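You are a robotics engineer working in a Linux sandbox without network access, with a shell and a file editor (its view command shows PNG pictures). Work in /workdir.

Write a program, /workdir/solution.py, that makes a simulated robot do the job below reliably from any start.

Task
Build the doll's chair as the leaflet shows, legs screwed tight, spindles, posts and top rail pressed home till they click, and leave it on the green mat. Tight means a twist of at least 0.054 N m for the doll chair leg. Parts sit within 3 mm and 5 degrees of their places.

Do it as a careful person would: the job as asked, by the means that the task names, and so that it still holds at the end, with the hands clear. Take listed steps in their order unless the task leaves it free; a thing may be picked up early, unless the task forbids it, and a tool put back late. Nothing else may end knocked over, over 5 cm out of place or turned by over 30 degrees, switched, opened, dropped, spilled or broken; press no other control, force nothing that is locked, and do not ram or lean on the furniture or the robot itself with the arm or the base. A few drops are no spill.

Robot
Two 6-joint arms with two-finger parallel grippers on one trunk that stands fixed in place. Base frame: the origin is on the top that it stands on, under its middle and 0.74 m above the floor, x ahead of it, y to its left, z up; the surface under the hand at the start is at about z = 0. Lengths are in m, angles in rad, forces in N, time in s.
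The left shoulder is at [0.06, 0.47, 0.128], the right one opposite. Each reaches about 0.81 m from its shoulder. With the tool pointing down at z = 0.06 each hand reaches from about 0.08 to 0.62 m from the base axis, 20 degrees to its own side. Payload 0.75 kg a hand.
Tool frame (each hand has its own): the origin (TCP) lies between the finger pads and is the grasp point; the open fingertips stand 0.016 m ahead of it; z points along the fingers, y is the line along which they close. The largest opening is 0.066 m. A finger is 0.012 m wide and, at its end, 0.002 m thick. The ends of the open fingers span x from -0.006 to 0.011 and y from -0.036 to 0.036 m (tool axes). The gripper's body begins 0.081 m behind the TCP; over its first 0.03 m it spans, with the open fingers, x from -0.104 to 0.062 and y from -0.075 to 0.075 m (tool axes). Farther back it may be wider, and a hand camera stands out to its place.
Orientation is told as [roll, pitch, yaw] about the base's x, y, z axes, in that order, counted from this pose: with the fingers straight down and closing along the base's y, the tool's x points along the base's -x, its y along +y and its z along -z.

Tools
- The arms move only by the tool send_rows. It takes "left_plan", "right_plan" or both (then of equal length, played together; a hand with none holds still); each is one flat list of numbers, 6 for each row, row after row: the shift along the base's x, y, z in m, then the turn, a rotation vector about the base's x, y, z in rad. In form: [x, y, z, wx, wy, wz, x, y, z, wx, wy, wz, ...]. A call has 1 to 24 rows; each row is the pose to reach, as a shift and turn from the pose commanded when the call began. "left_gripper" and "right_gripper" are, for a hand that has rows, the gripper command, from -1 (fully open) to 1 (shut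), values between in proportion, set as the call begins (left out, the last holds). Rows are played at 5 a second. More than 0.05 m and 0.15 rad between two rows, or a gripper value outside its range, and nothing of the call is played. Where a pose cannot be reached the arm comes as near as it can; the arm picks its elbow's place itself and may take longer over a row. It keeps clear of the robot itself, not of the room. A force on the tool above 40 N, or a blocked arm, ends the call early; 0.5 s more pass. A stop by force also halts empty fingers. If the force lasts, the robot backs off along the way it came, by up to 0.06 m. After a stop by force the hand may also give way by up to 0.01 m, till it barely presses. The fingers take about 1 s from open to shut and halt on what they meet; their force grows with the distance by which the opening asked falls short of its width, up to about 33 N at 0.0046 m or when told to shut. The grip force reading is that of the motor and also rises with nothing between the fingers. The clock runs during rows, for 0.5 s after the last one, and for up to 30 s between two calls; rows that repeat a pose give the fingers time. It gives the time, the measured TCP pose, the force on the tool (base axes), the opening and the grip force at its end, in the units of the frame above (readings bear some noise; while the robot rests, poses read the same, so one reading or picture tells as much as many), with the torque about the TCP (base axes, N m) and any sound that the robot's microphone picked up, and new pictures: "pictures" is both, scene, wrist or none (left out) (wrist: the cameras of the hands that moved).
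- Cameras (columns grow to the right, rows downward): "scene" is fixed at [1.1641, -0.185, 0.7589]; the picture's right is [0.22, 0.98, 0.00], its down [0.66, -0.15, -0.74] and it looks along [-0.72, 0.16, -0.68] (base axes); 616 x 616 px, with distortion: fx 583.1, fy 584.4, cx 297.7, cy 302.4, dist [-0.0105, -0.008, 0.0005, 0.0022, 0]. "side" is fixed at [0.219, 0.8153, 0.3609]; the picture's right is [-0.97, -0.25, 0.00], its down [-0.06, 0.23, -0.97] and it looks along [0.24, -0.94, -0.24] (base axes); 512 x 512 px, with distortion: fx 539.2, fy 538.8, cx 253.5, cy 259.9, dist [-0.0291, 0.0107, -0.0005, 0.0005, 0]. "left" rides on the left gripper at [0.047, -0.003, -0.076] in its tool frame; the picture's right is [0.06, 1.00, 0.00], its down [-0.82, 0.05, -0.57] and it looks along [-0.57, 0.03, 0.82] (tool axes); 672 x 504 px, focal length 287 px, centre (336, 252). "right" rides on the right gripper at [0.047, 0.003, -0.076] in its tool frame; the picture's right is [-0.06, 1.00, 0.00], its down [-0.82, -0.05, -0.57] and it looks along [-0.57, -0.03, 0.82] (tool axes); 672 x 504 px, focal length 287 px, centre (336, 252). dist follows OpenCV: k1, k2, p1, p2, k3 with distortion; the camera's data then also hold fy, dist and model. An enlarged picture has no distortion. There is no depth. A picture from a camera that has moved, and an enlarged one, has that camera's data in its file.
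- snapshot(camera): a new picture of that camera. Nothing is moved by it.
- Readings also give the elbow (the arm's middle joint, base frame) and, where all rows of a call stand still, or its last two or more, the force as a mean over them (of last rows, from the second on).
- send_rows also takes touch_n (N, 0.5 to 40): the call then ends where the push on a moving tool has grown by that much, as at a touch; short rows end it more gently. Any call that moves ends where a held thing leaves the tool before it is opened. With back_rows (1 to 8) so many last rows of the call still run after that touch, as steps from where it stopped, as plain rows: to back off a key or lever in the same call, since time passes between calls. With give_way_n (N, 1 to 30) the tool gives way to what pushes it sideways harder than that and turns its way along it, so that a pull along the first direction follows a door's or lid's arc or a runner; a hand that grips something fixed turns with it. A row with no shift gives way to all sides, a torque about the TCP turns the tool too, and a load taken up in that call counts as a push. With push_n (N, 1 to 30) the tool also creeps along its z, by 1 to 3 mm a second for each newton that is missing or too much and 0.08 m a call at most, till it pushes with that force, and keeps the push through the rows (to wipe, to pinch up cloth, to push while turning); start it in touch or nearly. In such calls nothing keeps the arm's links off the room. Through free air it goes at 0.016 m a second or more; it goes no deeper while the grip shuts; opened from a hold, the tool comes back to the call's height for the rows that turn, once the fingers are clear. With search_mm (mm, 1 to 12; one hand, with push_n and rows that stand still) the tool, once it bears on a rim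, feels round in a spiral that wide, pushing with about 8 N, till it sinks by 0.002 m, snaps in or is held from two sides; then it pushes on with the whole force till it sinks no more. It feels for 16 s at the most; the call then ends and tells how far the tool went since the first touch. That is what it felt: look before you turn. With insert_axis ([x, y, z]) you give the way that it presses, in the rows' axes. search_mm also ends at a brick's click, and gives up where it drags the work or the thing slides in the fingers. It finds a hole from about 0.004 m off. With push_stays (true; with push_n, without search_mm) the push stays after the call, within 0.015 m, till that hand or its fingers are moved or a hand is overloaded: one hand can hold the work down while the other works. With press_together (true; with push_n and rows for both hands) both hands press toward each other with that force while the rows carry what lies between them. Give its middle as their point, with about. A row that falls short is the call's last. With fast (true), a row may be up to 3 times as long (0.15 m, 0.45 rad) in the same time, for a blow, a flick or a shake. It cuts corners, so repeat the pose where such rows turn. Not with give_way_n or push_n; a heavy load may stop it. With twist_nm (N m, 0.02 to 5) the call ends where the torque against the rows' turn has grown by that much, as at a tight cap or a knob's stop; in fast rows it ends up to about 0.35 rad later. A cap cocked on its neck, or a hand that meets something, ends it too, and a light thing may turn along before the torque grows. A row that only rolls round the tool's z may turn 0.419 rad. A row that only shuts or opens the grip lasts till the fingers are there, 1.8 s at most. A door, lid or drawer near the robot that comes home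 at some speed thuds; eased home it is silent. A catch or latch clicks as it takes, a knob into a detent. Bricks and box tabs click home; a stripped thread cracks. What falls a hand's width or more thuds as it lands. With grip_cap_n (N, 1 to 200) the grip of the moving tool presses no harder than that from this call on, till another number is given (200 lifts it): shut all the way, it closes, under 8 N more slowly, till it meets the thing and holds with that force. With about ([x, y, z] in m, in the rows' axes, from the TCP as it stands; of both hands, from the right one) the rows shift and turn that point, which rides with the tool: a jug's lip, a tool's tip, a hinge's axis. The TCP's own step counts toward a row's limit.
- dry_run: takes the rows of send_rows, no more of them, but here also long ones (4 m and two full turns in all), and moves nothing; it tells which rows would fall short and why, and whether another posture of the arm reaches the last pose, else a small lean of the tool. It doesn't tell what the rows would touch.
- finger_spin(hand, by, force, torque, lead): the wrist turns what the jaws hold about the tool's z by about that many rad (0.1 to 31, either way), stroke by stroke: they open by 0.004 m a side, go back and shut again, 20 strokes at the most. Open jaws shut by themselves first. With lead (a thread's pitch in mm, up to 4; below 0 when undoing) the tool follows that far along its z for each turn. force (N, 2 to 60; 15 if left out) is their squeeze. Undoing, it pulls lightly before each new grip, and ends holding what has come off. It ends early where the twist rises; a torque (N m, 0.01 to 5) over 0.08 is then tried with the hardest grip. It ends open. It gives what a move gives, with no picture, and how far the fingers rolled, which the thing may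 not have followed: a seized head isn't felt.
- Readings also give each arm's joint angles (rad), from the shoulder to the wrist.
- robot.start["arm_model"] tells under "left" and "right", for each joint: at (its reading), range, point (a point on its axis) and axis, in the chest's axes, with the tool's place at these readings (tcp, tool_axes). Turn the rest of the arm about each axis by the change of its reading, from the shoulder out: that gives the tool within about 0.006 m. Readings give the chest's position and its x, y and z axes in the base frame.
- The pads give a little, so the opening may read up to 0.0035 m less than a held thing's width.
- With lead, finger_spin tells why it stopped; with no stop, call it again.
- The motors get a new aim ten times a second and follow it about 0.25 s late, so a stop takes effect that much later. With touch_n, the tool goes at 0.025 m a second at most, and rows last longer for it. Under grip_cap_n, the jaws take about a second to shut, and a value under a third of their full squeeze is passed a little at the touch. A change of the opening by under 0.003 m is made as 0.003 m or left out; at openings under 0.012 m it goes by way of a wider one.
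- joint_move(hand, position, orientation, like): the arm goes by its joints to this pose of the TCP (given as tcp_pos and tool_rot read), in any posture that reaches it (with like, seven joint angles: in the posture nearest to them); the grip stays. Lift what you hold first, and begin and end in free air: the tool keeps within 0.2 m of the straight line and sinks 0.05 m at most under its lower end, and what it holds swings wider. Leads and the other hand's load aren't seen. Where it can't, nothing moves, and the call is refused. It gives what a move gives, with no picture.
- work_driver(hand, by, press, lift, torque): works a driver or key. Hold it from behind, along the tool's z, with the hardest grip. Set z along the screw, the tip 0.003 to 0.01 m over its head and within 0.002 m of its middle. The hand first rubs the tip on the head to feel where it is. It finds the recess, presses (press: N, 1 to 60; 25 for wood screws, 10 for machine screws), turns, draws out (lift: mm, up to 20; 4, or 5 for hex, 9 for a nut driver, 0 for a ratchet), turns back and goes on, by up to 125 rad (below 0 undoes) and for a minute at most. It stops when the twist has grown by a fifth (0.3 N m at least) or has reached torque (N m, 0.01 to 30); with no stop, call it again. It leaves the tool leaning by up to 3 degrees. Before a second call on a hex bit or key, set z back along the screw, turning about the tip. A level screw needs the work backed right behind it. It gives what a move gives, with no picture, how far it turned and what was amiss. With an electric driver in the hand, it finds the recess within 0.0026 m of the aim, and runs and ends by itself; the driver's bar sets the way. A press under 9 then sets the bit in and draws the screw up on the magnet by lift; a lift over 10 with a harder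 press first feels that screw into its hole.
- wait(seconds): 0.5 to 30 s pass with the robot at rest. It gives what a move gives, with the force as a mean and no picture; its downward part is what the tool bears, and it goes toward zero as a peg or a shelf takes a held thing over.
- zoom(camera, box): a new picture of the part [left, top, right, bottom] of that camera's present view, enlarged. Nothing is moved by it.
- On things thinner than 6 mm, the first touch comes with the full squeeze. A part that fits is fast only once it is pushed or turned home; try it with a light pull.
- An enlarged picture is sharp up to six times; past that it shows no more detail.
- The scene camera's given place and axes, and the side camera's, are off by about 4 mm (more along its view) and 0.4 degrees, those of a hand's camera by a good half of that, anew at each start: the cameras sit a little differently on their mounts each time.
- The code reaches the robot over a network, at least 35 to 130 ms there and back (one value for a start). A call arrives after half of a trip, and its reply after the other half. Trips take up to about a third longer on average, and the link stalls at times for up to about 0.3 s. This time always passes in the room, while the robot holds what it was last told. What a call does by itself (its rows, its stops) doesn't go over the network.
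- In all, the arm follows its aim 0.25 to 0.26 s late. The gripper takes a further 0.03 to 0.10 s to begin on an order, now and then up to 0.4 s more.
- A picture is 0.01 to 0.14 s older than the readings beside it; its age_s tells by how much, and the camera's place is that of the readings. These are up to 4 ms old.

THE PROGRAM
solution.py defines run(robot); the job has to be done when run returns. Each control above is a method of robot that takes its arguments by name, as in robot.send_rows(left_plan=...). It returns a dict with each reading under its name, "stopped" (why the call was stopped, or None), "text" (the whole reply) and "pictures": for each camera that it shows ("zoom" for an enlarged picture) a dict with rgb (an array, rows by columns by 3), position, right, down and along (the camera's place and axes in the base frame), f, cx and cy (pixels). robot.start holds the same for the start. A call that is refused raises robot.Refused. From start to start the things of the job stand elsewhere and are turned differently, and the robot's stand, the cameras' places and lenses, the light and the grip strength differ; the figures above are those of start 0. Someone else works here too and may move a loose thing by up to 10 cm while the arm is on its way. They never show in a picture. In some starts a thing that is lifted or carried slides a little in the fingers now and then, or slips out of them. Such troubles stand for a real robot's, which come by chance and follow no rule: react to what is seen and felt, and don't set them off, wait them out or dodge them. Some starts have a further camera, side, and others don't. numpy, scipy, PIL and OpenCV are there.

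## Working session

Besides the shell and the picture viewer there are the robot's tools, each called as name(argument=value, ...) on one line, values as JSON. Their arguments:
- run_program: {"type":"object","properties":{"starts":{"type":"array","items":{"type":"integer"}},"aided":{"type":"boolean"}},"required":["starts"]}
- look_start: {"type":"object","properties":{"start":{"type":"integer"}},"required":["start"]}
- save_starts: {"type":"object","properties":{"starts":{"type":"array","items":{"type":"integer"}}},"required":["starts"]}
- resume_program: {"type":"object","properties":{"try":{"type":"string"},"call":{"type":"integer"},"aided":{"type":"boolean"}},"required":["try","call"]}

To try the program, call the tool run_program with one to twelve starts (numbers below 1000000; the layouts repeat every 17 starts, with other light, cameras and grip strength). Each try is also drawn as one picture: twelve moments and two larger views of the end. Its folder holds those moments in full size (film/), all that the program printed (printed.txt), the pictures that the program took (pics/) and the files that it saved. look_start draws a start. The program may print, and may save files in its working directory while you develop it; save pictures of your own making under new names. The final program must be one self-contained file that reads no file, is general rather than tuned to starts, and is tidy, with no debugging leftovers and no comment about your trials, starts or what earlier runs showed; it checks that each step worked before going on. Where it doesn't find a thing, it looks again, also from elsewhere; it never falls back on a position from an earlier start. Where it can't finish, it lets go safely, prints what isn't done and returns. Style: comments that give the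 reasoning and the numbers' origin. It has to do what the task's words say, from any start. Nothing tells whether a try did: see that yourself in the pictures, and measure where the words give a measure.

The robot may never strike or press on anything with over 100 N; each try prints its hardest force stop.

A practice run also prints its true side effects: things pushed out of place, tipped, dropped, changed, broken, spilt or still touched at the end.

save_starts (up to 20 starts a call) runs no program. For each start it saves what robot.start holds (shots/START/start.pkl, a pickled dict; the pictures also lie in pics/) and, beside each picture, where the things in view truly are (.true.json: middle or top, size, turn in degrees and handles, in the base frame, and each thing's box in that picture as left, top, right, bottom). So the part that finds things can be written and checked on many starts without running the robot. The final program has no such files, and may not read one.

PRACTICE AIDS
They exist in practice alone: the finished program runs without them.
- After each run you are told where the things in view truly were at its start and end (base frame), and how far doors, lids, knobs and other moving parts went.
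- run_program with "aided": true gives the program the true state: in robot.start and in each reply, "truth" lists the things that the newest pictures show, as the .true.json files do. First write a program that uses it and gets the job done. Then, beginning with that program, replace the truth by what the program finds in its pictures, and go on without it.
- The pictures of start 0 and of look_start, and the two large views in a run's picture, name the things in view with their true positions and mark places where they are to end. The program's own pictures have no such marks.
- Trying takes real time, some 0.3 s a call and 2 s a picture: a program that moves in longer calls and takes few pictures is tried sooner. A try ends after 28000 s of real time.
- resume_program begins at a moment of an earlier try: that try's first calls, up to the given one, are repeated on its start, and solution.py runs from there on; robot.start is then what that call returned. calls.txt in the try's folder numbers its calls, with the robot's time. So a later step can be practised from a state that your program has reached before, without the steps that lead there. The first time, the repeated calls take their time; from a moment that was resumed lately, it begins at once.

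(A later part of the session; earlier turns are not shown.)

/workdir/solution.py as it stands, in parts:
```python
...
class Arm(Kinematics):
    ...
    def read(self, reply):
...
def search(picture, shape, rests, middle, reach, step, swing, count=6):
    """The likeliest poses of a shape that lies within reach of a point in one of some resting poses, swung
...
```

run_program(starts=[112,113,114,115,116,117,118,119,120,121,122,123])

```text
start 112: the program ran to its end; ended at 2122 s after 1436 calls; force stops 0; side effects: none; picture: runs/051_start112/film.png
truly, at the start (base frame, m): green mat top [0.485, -0.085, 0.005], turned -157.0 degrees; doll chair seat middle [0.485, -0.085, 0.016], turned -157.0 degrees; doll chair leg middle [0.776, -0.278, 0.074], turned 145.0 degrees; doll chair leg middle [0.702, -0.227, 0.074], turned 145.0 degrees; doll chair leg middle [0.734, -0.34, 0.074], turned 145.0 degrees; doll chair leg middle [0.66, -0.288, 0.074], turned 145.0 degrees; corner post middle [0.293, 0.046, 0.069], turned 135.0 degrees; thin spindle middle [0.368, 0.099, 0.069], turned 135.0 degrees; thin spindle middle [0.332, 0.134, 0.069], turned 135.0 degrees; thin spindle middle [0.251, 0.088, 0.069], turned 135.0 degrees; thin spindle middle [0.297, 0.17, 0.069], turned 135.0 degrees; thin spindle middle [0.262, 0.205, 0.069], turned 135.0 degrees; corner post middle [0.209, 0.131, 0.069], turned 135.0 degrees; top rail middle [0.632, -0.381, 0.021], turned 122.0 degrees; spindle tray middle [0.265, 0.102, 0.008], turned 135.0 degrees; leaflet middle [0.225, -0.294, 0.133], turned 137.0 degrees
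truly, at the end (base frame, m): green mat top [0.482, -0.085, 0.005], turned -157.0 degrees; doll chair seat middle [0.473, -0.065, 0.141], turned 46.0 degrees; doll chair leg middle [0.467, -0.14, 0.071], turned 39.0 degrees; doll chair leg middle [0.48, 0.0, 0.071], turned -154.0 degrees; doll chair leg middle [0.408, -0.074, 0.071], turned -67.0 degrees; doll chair leg middle [0.548, -0.057, 0.071], turned 71.0 degrees; corner post middle [0.491, 0.006, 0.205], turned 175.0 degrees; thin spindle middle [0.468, -0.002, 0.205], turned 175.0 degrees; thin spindle middle [0.433, -0.027, 0.205], turned 154.0 degrees; thin spindle middle [0.449, -0.013, 0.205], turned 150.0 degrees; thin spindle middle [0.42, -0.043, 0.205], turned -130.0 degrees; thin spindle middle [0.41, -0.063, 0.205], turned 161.0 degrees; corner post middle [0.402, -0.086, 0.205], turned -96.0 degrees; top rail middle [0.442, -0.035, 0.273], turned 46.0 degrees; leaflet middle [0.225, -0.294, 0.133], turned 137.0 degrees; leg tray middle [0.656, -0.331, 0.008], turned 146.0 degrees
While fitting the top rail: the right arm stopped in row 5 (right hand): the held thing left the tool; the commanded pose is now the measured one
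The chair is built and stands on the mat.

start 113: the simulator could not run this start; take another

start 114: the program ran to its end; ended at 1713 s after 1154 calls; force stops 0; side effects: none; picture: runs/051_start114/film.png
truly, at the start (base frame, m): green mat top [0.445, -0.085, 0.005], turned 39.0 degrees; doll chair seat middle [0.445, -0.085, 0.016], turned 39.0 degrees; doll chair leg middle [0.769, -0.245, 0.074], turned 142.0 degrees; doll chair leg middle [0.698, -0.19, 0.074], turned 142.0 degrees; doll chair leg middle [0.723, -0.304, 0.074], turned 142.0 degrees; doll chair leg middle [0.652, -0.249, 0.074], turned 142.0 degrees; corner post middle [0.238, 0.067, 0.069], turned 134.0 degrees; thin spindle middle [0.313, 0.119, 0.069], turned 134.0 degrees; thin spindle middle [0.278, 0.155, 0.069], turned 134.0 degrees; thin spindle middle [0.196, 0.11, 0.069], turned 134.0 degrees; thin spindle middle [0.243, 0.191, 0.069], turned 134.0 degrees; thin spindle middle [0.208, 0.227, 0.069], turned 134.0 degrees; corner post middle [0.154, 0.153, 0.069], turned 134.0 degrees; top rail middle [0.617, -0.371, 0.021], turned 142.0 degrees; spindle tray middle [0.21, 0.124, 0.008], turned 134.0 degrees; leaflet middle [0.265, -0.329, 0.133], turned 136.0 degrees
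truly, at the end (base frame, m): green mat top [0.442, -0.087, 0.005], turned 39.0 degrees; doll chair seat middle [0.429, -0.068, 0.141], turned 34.0 degrees; doll chair leg middle [0.449, -0.005, 0.071], turned -165.0 degrees; doll chair leg middle [0.504, -0.075, 0.071], turned 31.0 degrees; doll chair leg middle [0.407, -0.14, 0.071], turned 19.0 degrees; doll chair leg middle [0.363, -0.064, 0.071], turned -13.0 degrees; corner post middle [0.461, -0.002, 0.205], turned 162.0 degrees; thin spindle middle [0.398, -0.022, 0.205], turned 144.0 degrees; thin spindle middle [0.368, -0.052, 0.205], turned 143.0 degrees; thin spindle middle [0.437, -0.005, 0.205], turned 154.0 degrees; thin spindle middle [0.416, -0.012, 0.205], turned 144.0 degrees; thin spindle middle [0.382, -0.036, 0.205], turned 146.0 degrees; corner post middle [0.355, -0.074, 0.205], turned -85.0 degrees; top rail middle [0.404, -0.032, 0.273], turned 34.0 degrees; leaflet middle [0.265, -0.329, 0.133], turned 136.0 degrees; leg tray middle [0.647, -0.294, 0.008], turned 142.0 degrees
The chair is built and stands on the mat.

start 115: the program ran to its end; ended at 1732 s after 1210 calls; force stops 0; side effects: none; picture: runs/051_start115/film.png
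truly, at the start (base frame, m): green mat top [0.498, -0.12, 0.005], turned 49.0 degrees; doll chair seat middle [0.498, -0.12, 0.016], turned 49.0 degrees; doll chair leg middle [0.772, -0.295, 0.074], turned 130.0 degrees; doll chair leg middle [0.714, -0.226, 0.074], turned 130.0 degrees; doll chair leg middle [0.714, -0.343, 0.074], turned 130.0 degrees; doll chair leg middle [0.656, -0.274, 0.074], turned 130.0 degrees; corner post middle [0.289, 0.05, 0.069], turned 140.0 degrees; thin spindle middle [0.358, 0.11, 0.069], turned 140.0 degrees; thin spindle middle [0.32, 0.142, 0.069], turned 140.0 degrees; thin spindle middle [0.243, 0.089, 0.069], turned 140.0 degrees; thin spindle middle [0.282, 0.174, 0.069], turned 140.0 degrees; thin spindle middle [0.243, 0.206, 0.069], turned 140.0 degrees; corner post middle [0.197, 0.128, 0.069], turned 140.0 degrees; top rail middle [0.597, -0.401, 0.021], turned 141.0 degrees; leaflet middle [0.21, -0.298, 0.133], turned 131.0 degrees; spindle tray middle [0.256, 0.104, 0.008], turned 140.0 degrees
truly, at the end (base frame, m): green mat top [0.496, -0.122, 0.005], turned 49.0 degrees; doll chair seat middle [0.48, -0.104, 0.141], turned 36.0 degrees; doll chair leg middle [0.555, -0.109, 0.071], turned 77.0 degrees; doll chair leg middle [0.499, -0.041, 0.071], turned -124.0 degrees; doll chair leg middle [0.415, -0.102, 0.071], turned -32.0 degrees; doll chair leg middle [0.461, -0.177, 0.071], turned -4.0 degrees; corner post middle [0.511, -0.037, 0.205], turned 80.0 degrees; thin spindle middle [0.448, -0.06, 0.205], turned 156.0 degrees; thin spindle middle [0.432, -0.074, 0.205], turned 156.0 degrees; thin spindle middle [0.487, -0.042, 0.205], turned 177.0 degrees; thin spindle middle [0.419, -0.091, 0.205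], turned 165.0 degrees; thin spindle middle [0.466, -0.049, 0.205], turned 176.0 degrees; corner post middle [0.407, -0.113, 0.205], turned -104.0 degrees; top rail middle [0.455, -0.069, 0.273], turned 36.0 degrees; leaflet middle [0.21, -0.298, 0.133], turned 131.0 degrees; leg tray middle [0.645, -0.323, 0.008], turned 131.0 degrees
The chair is built and stands on the mat.

start 116: the program ran to its end; ended at 1823 s after 1223 calls; force stops 0; side effects: none; picture: runs/051_start116/film.png
truly, at the start (base frame, m): green mat top [0.424, -0.069, 0.005], turned 136.0 degrees; doll chair seat middle [0.424, -0.069, 0.016], turned 136.0 degrees; doll chair leg middle [0.71, -0.213, 0.074], turned 144.0 degrees; doll chair leg middle [0.637, -0.161, 0.074], turned 144.0 degrees; doll chair leg middle [0.666, -0.274, 0.074], turned 144.0 degrees; doll chair leg middle [0.593, -0.221, 0.074], turned 144.0 degrees; corner post middle [0.254, 0.081, 0.069], turned 132.0 degrees; thin spindle middle [0.331, 0.131, 0.069], turned 132.0 degrees; thin spindle middle [0.297, 0.168, 0.069], turned 132.0 degrees; thin spindle middle [0.214, 0.125, 0.069], turned 132.0 degrees; thin spindle middle [0.263, 0.204, 0.069], turned 132.0 degrees; thin spindle middle [0.229, 0.241, 0.069], turned 132.0 degrees; corner post middle [0.173, 0.169, 0.069], turned 132.0 degrees; top rail middle [0.583, -0.309, 0.021], turned -25.0 degrees; spindle tray middle [0.229, 0.139, 0.008], turned 132.0 degrees; leaflet middle [0.152, -0.264, 0.133], turned 144.0 degrees
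truly, at the end (base frame, m): green mat top [0.42, -0.07, 0.005], turned 136.0 degrees; doll chair seat middle [0.41, -0.049, 0.141], turned 34.0 degrees; doll chair leg middle [0.485, -0.056, 0.071], turned -65.0 degrees; doll chair leg middle [0.431, 0.013, 0.071], turned -111.0 degrees; doll chair leg middle [0.345, -0.045, 0.071], turned -34.0 degrees; doll chair leg middle [0.389, -0.121, 0.071], turned 31.0 degrees; corner post middle [0.442, 0.017, 0.205], turned 165.0 degrees; thin spindle middle [0.379, -0.004, 0.205], turned 125.0 degrees; thin spindle middle [0.349, -0.034, 0.205], turned 127.0 degrees; thin spindle middle [0.418, 0.013, 0.205], turned 155.0 degrees; thin spindle middle [0.398, 0.006, 0.205], turned 124.0 degrees; thin spindle middle [0.363, -0.017, 0.205], turned 132.0 degrees; corner post middle [0.337, -0.055, 0.205], turned -92.0 degrees; top rail middle [0.386, -0.013, 0.273], turned 35.0 degrees; leaflet middle [0.152, -0.264, 0.133], turned 144.0 degrees; leg tray middle [0.624, -0.256, 0.008], turned 144.0 degrees
The chair is built and stands on the mat.

start 117: the simulator could not run this start; take another

start 118: the program ran to its end; ended at 1866 s after 1226 calls; force stops 0; side effects: none; picture: runs/051_start118/film.png
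truly, at the start (base frame, m): green mat top [0.439, -0.072, 0.005], turned 35.0 degrees; doll chair seat middle [0.439, -0.072, 0.016], turned 35.0 degrees; doll chair leg middle [0.737, -0.239, 0.074], turned 141.0 degrees; doll chair leg middle [0.667, -0.182, 0.074], turned 141.0 degrees; doll chair leg middle [0.69, -0.297, 0.074], turned 141.0 degrees; doll chair leg middle [0.62, -0.24, 0.074], turned 141.0 degrees; corner post middle [0.233, 0.07, 0.069], turned 132.0 degrees; thin spindle middle [0.309, 0.119, 0.069], turned 132.0 degrees; thin spindle middle [0.276, 0.156, 0.069], turned 132.0 degrees; thin spindle middle [0.192, 0.114, 0.069], turned 132.0 degrees; thin spindle middle [0.242, 0.193, 0.069], turned 132.0 degrees; thin spindle middle [0.208, 0.23, 0.069], turned 132.0 degrees; corner post middle [0.152, 0.158, 0.069], turned 132.0 degrees; top rail middle [0.599, -0.338, 0.021], turned 141.0 degrees; leaflet middle [0.29, -0.344, 0.133], turned 130.0 degrees; spindle tray middle [0.207, 0.128, 0.008], turned 132.0 degrees
truly, at the end (base frame, m): doll chair seat middle [0.419, -0.053, 0.141], turned 34.0 degrees; doll chair leg middle [0.44, 0.009, 0.071], turned -163.0 degrees; doll chair leg middle [0.494, -0.061, 0.071], turned 13.0 degrees; doll chair leg middle [0.397, -0.126, 0.071], turned -8.0 degrees; doll chair leg middle [0.353, -0.049, 0.071], turned -53.0 degrees; corner post middle [0.452, 0.012, 0.205], turned 164.0 degrees; thin spindle middle [0.428, 0.009, 0.205], turned 143.0 degrees; thin spindle middle [0.388, -0.008, 0.205], turned 134.0 degrees; thin spindle middle [0.407, 0.002, 0.205], turned 125.0 degrees; thin spindle middle [0.358, -0.038, 0.205], turned 133.0 degrees; thin spindle middle [0.372, -0.021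, 0.205], turned 139.0 degrees; corner post middle [0.345, -0.059, 0.205], turned -84.0 degrees; top rail middle [0.394, -0.017, 0.273], turned 34.0 degrees; leaflet middle [0.29, -0.344, 0.133], turned 130.0 degrees; leg tray middle [0.616, -0.287, 0.008], turned 141.0 degrees
The chair is built and stands on the mat.

start 119: the program ran to its end; ended at 1650 s after 1164 calls; force stops 0; side effects: none; picture: runs/051_start119/film.png
truly, at the start (base frame, m): green mat top [0.434, -0.086, 0.005], turned 139.0 degrees; doll chair seat middle [0.434, -0.086, 0.016], turned 139.0 degrees; doll chair leg middle [0.743, -0.251, 0.074], turned 139.0 degrees; doll chair leg middle [0.675, -0.192, 0.074], turned 139.0 degrees; doll chair leg middle [0.694, -0.308, 0.074], turned 139.0 degrees; doll chair leg middle [0.626, -0.249, 0.074], turned 139.0 degrees; corner post middle [0.261, 0.074, 0.069], turned 145.0 degrees; thin spindle middle [0.325, 0.139, 0.069], turned 145.0 degrees; thin spindle middle [0.284, 0.167, 0.069], turned 145.0 degrees; thin spindle middle [0.212, 0.108, 0.069], turned 145.0 degrees; thin spindle middle [0.243, 0.196, 0.069], turned 145.0 degrees; thin spindle middle [0.202, 0.225, 0.069], turned 145.0 degrees; corner post middle [0.163, 0.142, 0.069], turned 145.0 degrees; top rail middle [0.602, -0.345, 0.021], turned 139.0 degrees; leaflet middle [0.189, -0.297, 0.133], turned 144.0 degrees; spindle tray middle [0.223, 0.124, 0.008], turned 145.0 degrees
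truly, at the end (base frame, m): green mat top [0.431, -0.088, 0.005], turned 139.0 degrees; doll chair seat middle [0.415, -0.069, 0.141], turned 26.0 degrees; doll chair leg middle [0.488, -0.086, 0.071], turned 35.0 degrees; doll chair leg middle [0.444, -0.01, 0.071], turned 43.0 degrees; doll chair leg middle [0.351, -0.056, 0.071], turned -76.0 degrees; doll chair leg middle [0.384, -0.138, 0.071], turned 27.0 degrees; corner post middle [0.456, -0.008, 0.205], turned 169.0 degrees; thin spindle middle [0.391, -0.02, 0.205], turned 147.0 degrees; thin spindle middle [0.373, -0.031, 0.205], turned 146.0 degrees; thin spindle middle [0.432, -0.008, 0.205], turned -175.0 degrees; thin spindle middle [0.357, -0.045, 0.205], turned 148.0 degrees; thin spindle middle [0.411, -0.012, 0.205], turned 157.0 degrees; corner post middle [0.341, -0.064, 0.205], turned -85.0 degrees; top rail middle [0.396, -0.03, 0.273], turned 26.0 degrees; leaflet middle [0.189, -0.297, 0.133], turned 144.0 degrees; leg tray middle [0.619, -0.297, 0.008], turned 138.0 degrees
The chair is built and stands on the mat.

start 120: the program ran to its end; ended at 1834 s after 1204 calls; force stops 0; side effects: none; picture: runs/051_start120/film.png
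truly, at the start (base frame, m): green mat top [0.386, -0.072, 0.005], turned -130.0 degrees; doll chair seat middle [0.386, -0.072, 0.016], turned -130.0 degrees; doll chair leg middle [0.732, -0.22, 0.074], turned 150.0 degrees; doll chair leg middle [0.654, -0.175, 0.074], turned 150.0 degrees; doll chair leg middle [0.694, -0.285, 0.074], turned 150.0 degrees; doll chair leg middle [0.616, -0.24, 0.074], turned 150.0 degrees; corner post middle [0.235, 0.073, 0.069], turned 129.0 degrees; thin spindle middle [0.315, 0.117, 0.069], turned 129.0 degrees; thin spindle middle [0.283, 0.156, 0.069], turned 129.0 degrees; thin spindle middle [0.197, 0.12, 0.069], turned 129.0 degrees; thin spindle middle [0.252, 0.195, 0.069], turned 129.0 degrees; thin spindle middle [0.221, 0.235, 0.069], turned 129.0 degrees; corner post middle [0.16, 0.167, 0.069], turned 129.0 degrees; top rail middle [0.61, -0.339, 0.021], turned 150.0 degrees; green mat middle [0.386, -0.072, 0.003], turned -130.0 degrees; spindle tray middle [0.213, 0.132, 0.008], turned 129.0 degrees
truly, at the end (base frame, m): green mat top [0.383, -0.074, 0.005], turned -129.0 degrees; doll chair seat middle [0.374, -0.052, 0.141], turned 31.0 degrees; doll chair leg middle [0.348, -0.123, 0.071], turned 22.0 degrees; doll chair leg middle [0.309, -0.044, 0.071], turned -58.0 degrees; doll chair leg middle [0.398, 0.009, 0.071], turned 29.0 degrees; doll chair leg middle [0.448, -0.064, 0.071], turned 47.0 degrees; corner post middle [0.3, -0.054, 0.205], turned -132.0 degrees; thin spindle middle [0.346, -0.005, 0.205], turned 121.0 degrees; thin spindle middle [0.314, -0.033, 0.205], turned 115.0 degrees; thin spindle middle [0.386, 0.01, 0.205], turned 151.0 degrees; thin spindle middle [0.365, 0.004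, 0.205], turned 130.0 degrees; thin spindle middle [0.329, -0.017, 0.205], turned 131.0 degrees; corner post middle [0.41, 0.012, 0.205], turned 161.0 degrees; top rail middle [0.352, -0.015, 0.273], turned 31.0 degrees; leaflet middle [0.174, -0.245, 0.133], turned 136.0 degrees; leg tray middle [0.619, -0.282, 0.008], turned 150.0 degrees
The chair is built and stands on the mat.

start 121: the simulator could not run this start; take another

start 122: the program ran to its end; ended at 1655 s after 1173 calls; force stops 0; side effects: none; picture: runs/051_start122/film.png
truly, at the start (base frame, m): green mat top [0.435, -0.071, 0.005], turned -62.0 degrees; doll chair seat middle [0.435, -0.071, 0.016], turned -62.0 degrees; doll chair leg middle [0.753, -0.268, 0.074], turned 136.0 degrees; doll chair leg middle [0.688, -0.205, 0.074], turned 136.0 degrees; doll chair leg middle [0.701, -0.322, 0.074], turned 136.0 degrees; doll chair leg middle [0.636, -0.259, 0.074], turned 136.0 degrees; corner post middle [0.247, 0.079, 0.069], turned 128.0 degrees; thin spindle middle [0.328, 0.122, 0.069], turned 128.0 degrees; thin spindle middle [0.297, 0.162, 0.069], turned 128.0 degrees; thin spindle middle [0.211, 0.127, 0.069], turned 128.0 degrees; thin spindle middle [0.267, 0.202, 0.069], turned 128.0 degrees; thin spindle middle [0.236, 0.241, 0.069], turned 128.0 degrees; corner post middle [0.174, 0.175, 0.069], turned 128.0 degrees; top rail middle [0.579, -0.38, 0.021], turned 124.0 degrees; leaflet middle [0.17, -0.245, 0.133], turned 127.0 degrees; spindle tray middle [0.227, 0.139, 0.008], turned 128.0 degrees
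truly, at the end (base frame, m): green mat top [0.432, -0.073, 0.005], turned -62.0 degrees; doll chair seat middle [0.422, -0.053, 0.141], turned 35.0 degrees; doll chair leg middle [0.357, -0.051, 0.071], turned -33.0 degrees; doll chair leg middle [0.403, -0.126, 0.071], turned 53.0 degrees; doll chair leg middle [0.498, -0.059, 0.071], turned 52.0 degrees; doll chair leg middle [0.442, 0.009, 0.071], turned -139.0 degrees; corner post middle [0.454, 0.013, 0.205], turned 155.0 degrees; thin spindle middle [0.43, 0.01, 0.205], turned 136.0 degrees; thin spindle middle [0.391, -0.008, 0.205], turned 127.0 degrees; thin spindle middle [0.409, 0.002, 0.205], turned 137.0 degrees; thin spindle middle [0.361, -0.039, 0.205], turned 126.0 degrees; thin spindle middle [0.375, -0.022, 0.205], turned 127.0 degrees; corner post middle [0.349, -0.061, 0.205], turned -95.0 degrees; top rail middle [0.397, -0.018, 0.273], turned 36.0 degrees; leg tray middle [0.628, -0.307, 0.008], turned 136.0 degrees; leaflet middle [0.17, -0.245, 0.133], turned 127.0 degrees
The chair is built and stands on the mat.

start 123: the simulator could not run this start; take another
```

```bash
cd /workdir; cp old/solution_047.py solution.py
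python3 - <<'E'
import glob,re,numpy as np
def vec(l,k): return [float(x) for x in re.search(k+r' .*?\[(.*?)\]',l.split('s] ',1)[1]).group(1).split(',')]
for name,pat in (('old','runs/04[36]_start*'),('new','runs/051_start*')):
    S={}
    for d in sorted(glob.glob(pat)):
        try: L=open(d+'/notes.txt').read().split('\n')
        except: continue
        kind=None;ent=[];e=None
        for l in L+['[0 0s] == end']:
            if '] == ' in l:
                if kind and ent: S.setdefault(kind,[]).append((len(ent),e))
                m=re.search(r'fitting (?:a|the top) (\w+)',l); kind=m and {'spindle':'up','post':'up'}.get(m.group(1),m.group(1)); ent=[];e=None
            elif '] enter ' in l: ent.append(l)
            elif '] entered ' in l and e is None: e=vec(l,'entered')
    for k,v in S.items():
        E=np.array([x[1] for x in v if x[1]]); r=np.hypot(E[:,0],E[:,1])
        print(name,k,len(v),'second tries',sum(x[0]>1 for x in v),'lateral pct50/90/100',np.percentile(r,[50,90,100]).round(1),'z',np.percentile(E[:,2],[5,50,95]).round(1))
E
grep -c "heard" runs/051_start*/notes.txt; grep -h "!!\|leant\|stopped\|out of reach" runs/051_start*/notes.txt | cut -c1-200 | head; awk '/fitting the top rail/{f=1} f' runs/051_start112/notes.txt | grep -v " push \| back " | cut -c1-150 | head -70
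```

```text
old leg 76 second tries 1 lateral pct50/90/100 [0.5 1.1 3.5] z [-5.9 -4.6 -3.8]
old up 134 second tries 3 lateral pct50/90/100 [0.4 1.3 4.6] z [-2.3 -0.5  0.6]
old rail 19 second tries 1 lateral pct50/90/100 [0.4 1.  1.4] z [-7.  -5.5 -4.1]
new leg 32 second tries 1 lateral pct50/90/100 [0.5 1.1 1.4] z [-5.7 -4.9 -3.8]
new up 56 second tries 0 lateral pct50/90/100 [0.2 1.  2. ] z [-1.8 -0.5  0.1]
new rail 8 second tries 1 lateral pct50/90/100 [0.7 1.  1. ] z [-6.8 -4.4 -3.3]
runs/051_start112/notes.txt:8
runs/051_start114/notes.txt:8
runs/051_start115/notes.txt:8
runs/051_start116/notes.txt:8
runs/051_start118/notes.txt:8
runs/051_start119/notes.txt:8
runs/051_start120/notes.txt:8
runs/051_start122/notes.txt:8
   >> 1273 send_rows ['stopped in row 5 (right hand): the held thing left the tool; the commanded pose is now the measured one']
[1273 1853s] !! TROUBLE the right arm stopped in row 5 (right hand): the held thing left the tool; the commanded pose is now the measured one ['fit_rail:2495', 'offer:1785', 'travel:1224', 'follow:379
[1192 1675s] == fitting the top rail
[1202 1706s] work [-0.3, -0.3, 0.0, 0.0, 0.0, -1.5] 0.76 0
[1202 1706s] discs 0 [0.0, 0.0, 0.0]
[1202 1706s] straighten 1.0
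[1217 1737s] straighten 0.56
[1241 1789s] work [0.1, 0.1, 0.0, 0.0, 0.0, -1.0] 0.76 0
[1241 1789s] discs 0 [0.0, 0.0, 0.0]
[1243 1795s] match rail scene [-0.1, 0.0, 0.0, 0.0, 0.0, -0.1] [0.81]
[1243 1795s] restage 0.43 [587.7, -362.5, -177.2]
[1247 1804s] pick rail [0.5, 0.3, 0.4, 3.8, -3.9, 0.1] [0.84 0.77]
[1249 1808s] seize 0.0 [-0.9, 0.4, -0.3, 1.0, 0.4, 0.1] [-0.5  0.4  2.5]
[1251 1812s] seized [0.0, 0.1, -0.6, 0.1, -3.7, 1.2] 0.0164
[1256 1822s] held [0.1, -0.1, -0.2, 4.6, -8.0, -39.1] [0.84 0.75]
[1263 1834s] match rail scene [1.3, -0.2, 0.0, 0.0, 0.0, -5.3] [0.68]
[1263 1834s] fetch rail right 0.67
[1266 1837s] pick rail [0.8, 0.2, 0.5, 4.1, -0.7, -0.7] [0.65 0.63]
[1268 1841s] seize 0.0 [0.2, 0.2, -1.9, -0.7, 3.3, 3.9] [-4.8 -1.5  1.6]
[1270 1844s] seized [-0.1, -1.4, -1.6, -4.8, 4.4, -6.2] 0.0168
   >> 1273 send_rows ['stopped in row 5 (right hand): the held thing left the tool; the commanded pose is now the measured one']
[1273 1853s] !! TROUBLE the right arm stopped in row 5 (right hand): the held thing left the tool; the commanded pose is now the measured one ['fit_ra
[1276 1853s] == freeing the hands
[1281 1860s] == looking how things stand
[1284 1867s] match seat scene [-0.1, 0.1, 0.0, 0.0, 0.0, 1.8] [0.84]
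[1285 1867s] match leaflet scene [0.0, -0.0, 0.0, 0.0, 0.0, -0.2] [0.8]
[1286 1867s] match mat scene [-2.8, -1.0, 0.0, 0.0, 0.0, 0.3] [0.93]
[1289 1867s] seek rail scene [652.6, -329.4, -623.7] [0.69]
[1290 1867s] match rail scene [17.0, 8.5, -100.5, -1541.7, 781.0, -399.4] [0.59]
[1295 1889s] cross [-1.2, -1.1, 0.6, -18.8, 14.7, 3118.0] [0.73 0.74] None
[1295 1889s] holes 1.0 7
[1295 1889s] == fitting the top rail
[1303 1910s] work [-0.0, -0.1, 0.0, 0.0, 0.0, -2.1] 0.74 0
[1303 1910s] discs 0 [0.0, 0.0, 0.0]
[1305 1917s] fetch rail right 0.09
[1308 1921s] pick rail [0.7, 0.4, -1.0, -11.8, 4.9, -3.0] [0.8  0.72]
[1310 1925s] seize 0.0 [-0.7, -0.1, 0.4, -0.7, 2.6, 2.2] [4.1 2.3 2.6]
[1312 1928s] seized [-1.1, -1.0, -1.5, -2.2, 3.8, 2.8] 0.0294
[1314 1932s] meeting right 0.22 [45.7, -9.2, -13.0]
[1323 1953s] held [-0.7, -0.6, 0.2, -1.5, -0.6, -20.1] [0.49 0.65 0.62]
[1328 1961s] seize 0.0 [0.8, -0.1, 0.8, -0.4, 1.4, 0.4] [-0.5  3.3  0.4]
[1330 1964s] seized [-0.1, -0.5, 1.3, -1.7, -0.6, -1.9] 0.0168
[1336 1979s] meeting left 0.81 [2.6, 0.0, 13.0]
[1344 2000s] held [1.0, -0.3, -1.6, 6.6, 13.5, 17.2] [0.61 0.49 0.58]
[1346 2004s] seize 0.0 [0.0, -0.4, -1.7, -0.3, 1.3, 0.5] [-3.5 -2.1  1. ]
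[1348 2007s] seized [-2.0, 0.6, -1.6, 2.0, 17.3, 7.5] 0.0168
[1361 2040s] work [0.1, 0.0, 0.0, 0.0, 0.0, 1.3] 0.75 0
[1361 2040s] discs 0 [0.0, 0.0, 0.0]
[1362 2040s] held [0.8, -0.5, 0.5, -1.9, -2.6, 52.1] [0.66 0.65 0.48]
[1377 2059s] above [-0.1, -0.4, 2.8]
[1383 2065s] enter 1.9 [0.2, 1.3, 2.0]
[1386 2066s] along [-0.7, -0.6, -0.2] [0.83 0.68]
[1388 2066s] work [-0.5, -0.1, 0.0, 0.0, 0.0, 3.3] 0.7 0
[1388 2066s] discs 0 [0.0, 0.0, 0.0]
[1389 2066s] held [0.2, 0.4, 0.2, 7.4, 5.9, 2.7] [0.71 0.68 0.47]
[1395 2075s] above [-0.0, -0.4, 3.8]
[1401 2081s] enter 2.2 [-0.3, -0.6, 1.9]
[1404 2083s] along [-0.8, -0.8, -0.3] [0.83 0.69]
[1406 2083s] work [-0.4, 0.0, 0.0, 0.0, 0.0, 8.2] 0.7 0
[1406 2083s] discs 0 [0.0, 0.0, 0.0]
[1407 2083s] held [-0.1, -0.1, -0.6, -1.2, 0.7, 3.4] [0.68 0.66 0.49]
[1410 2088s] above [-0.2, 0.1, 3.7]
[1414 2093s] enter 3.6 [-0.9, -0.6, -3.6]
[1416 2093s] work [-1.0, -0.2, 0.0, 0.0, 0.0, 1.3] 0.79 0
[1416 2093s] discs 0 [0.0, 0.0, 0.0]
[1417 2093s] held [0.3, -0.3, 0.5, -5.5, -3.1, 7.6] [0.75 0.2  0.43]
[1417 2093s] entered [-0.2, -0.7, -3.1]
[1420 2098s] None
   >> 1428 send_rows ['heard: snap']
[1430 2109s] pressed 0.48 1 None
[1431 2111s] == taking the last look
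[1435 2122s] match mat scene [-0.1, -0.1, 0.0, 0.0, 0.0, 0.7] [0.93]
```

```bash
cd /workdir; python3 final.py; diff solution.py old/solution_047.py; python3 -m pyflakes solution.py 2>/dev/null; awk 'length>120' solution.py | wc -l; grep -n "self.note\|self.keep\|self.true(\|open(\|pickle\|truth" solution.py; cp solution.py old/solution_052.py; head -22 solution.py
```

```text
unused arg stance given
unused arg camera q
unused arg across grip
2620 lines; 0 over 120, longest 120
1780,1781c1780,1781
<         across = arm.forward(q)[:2, 1]  # along this line the pads fix it, but only loosely so far from the grip
<         self.watch(self.other(arm), {part: points}, q, 0.3 * np.outer(across, across))
---
>         across = arm.forward(q)[:2, 1]  # along this line the pads fix it
>         self.watch(self.other(arm), {part: points}, q, 2 * np.outer(across, across))
0
"""Builds the doll's chair: four legs are screwed into the upturned seat, the stool is stood up on the mat,
then the five spindles, the two corner posts and the top rail are pressed home, in the leaflet's order.

- Things are found by fitting models of their outlines to the edges in the pictures.
- The motors' readings are millimetres and degrees off, so both arms and all cameras are first calibrated
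  on the seat's brass inserts.
- The joints are soft and stick. Moves are planned in joint space, with a model of that lag, and a force is
  made by aiming past a contact by as much as the joints give.
- Job.next_step picks each step from what is known of the work. A step that fails its check raises Trouble;
  the hands are then freed, everything is looked at anew and the job goes on from what is seen.

Units are m, rad and N. A pose is a 4 x 4 matrix in the base frame: T for a part, G for the tool.
"""
import collections
import copy
import functools
import itertools

import cv2
import numpy as np
from scipy.optimize import least_squares
from scipy.spatial import ConvexHull
```

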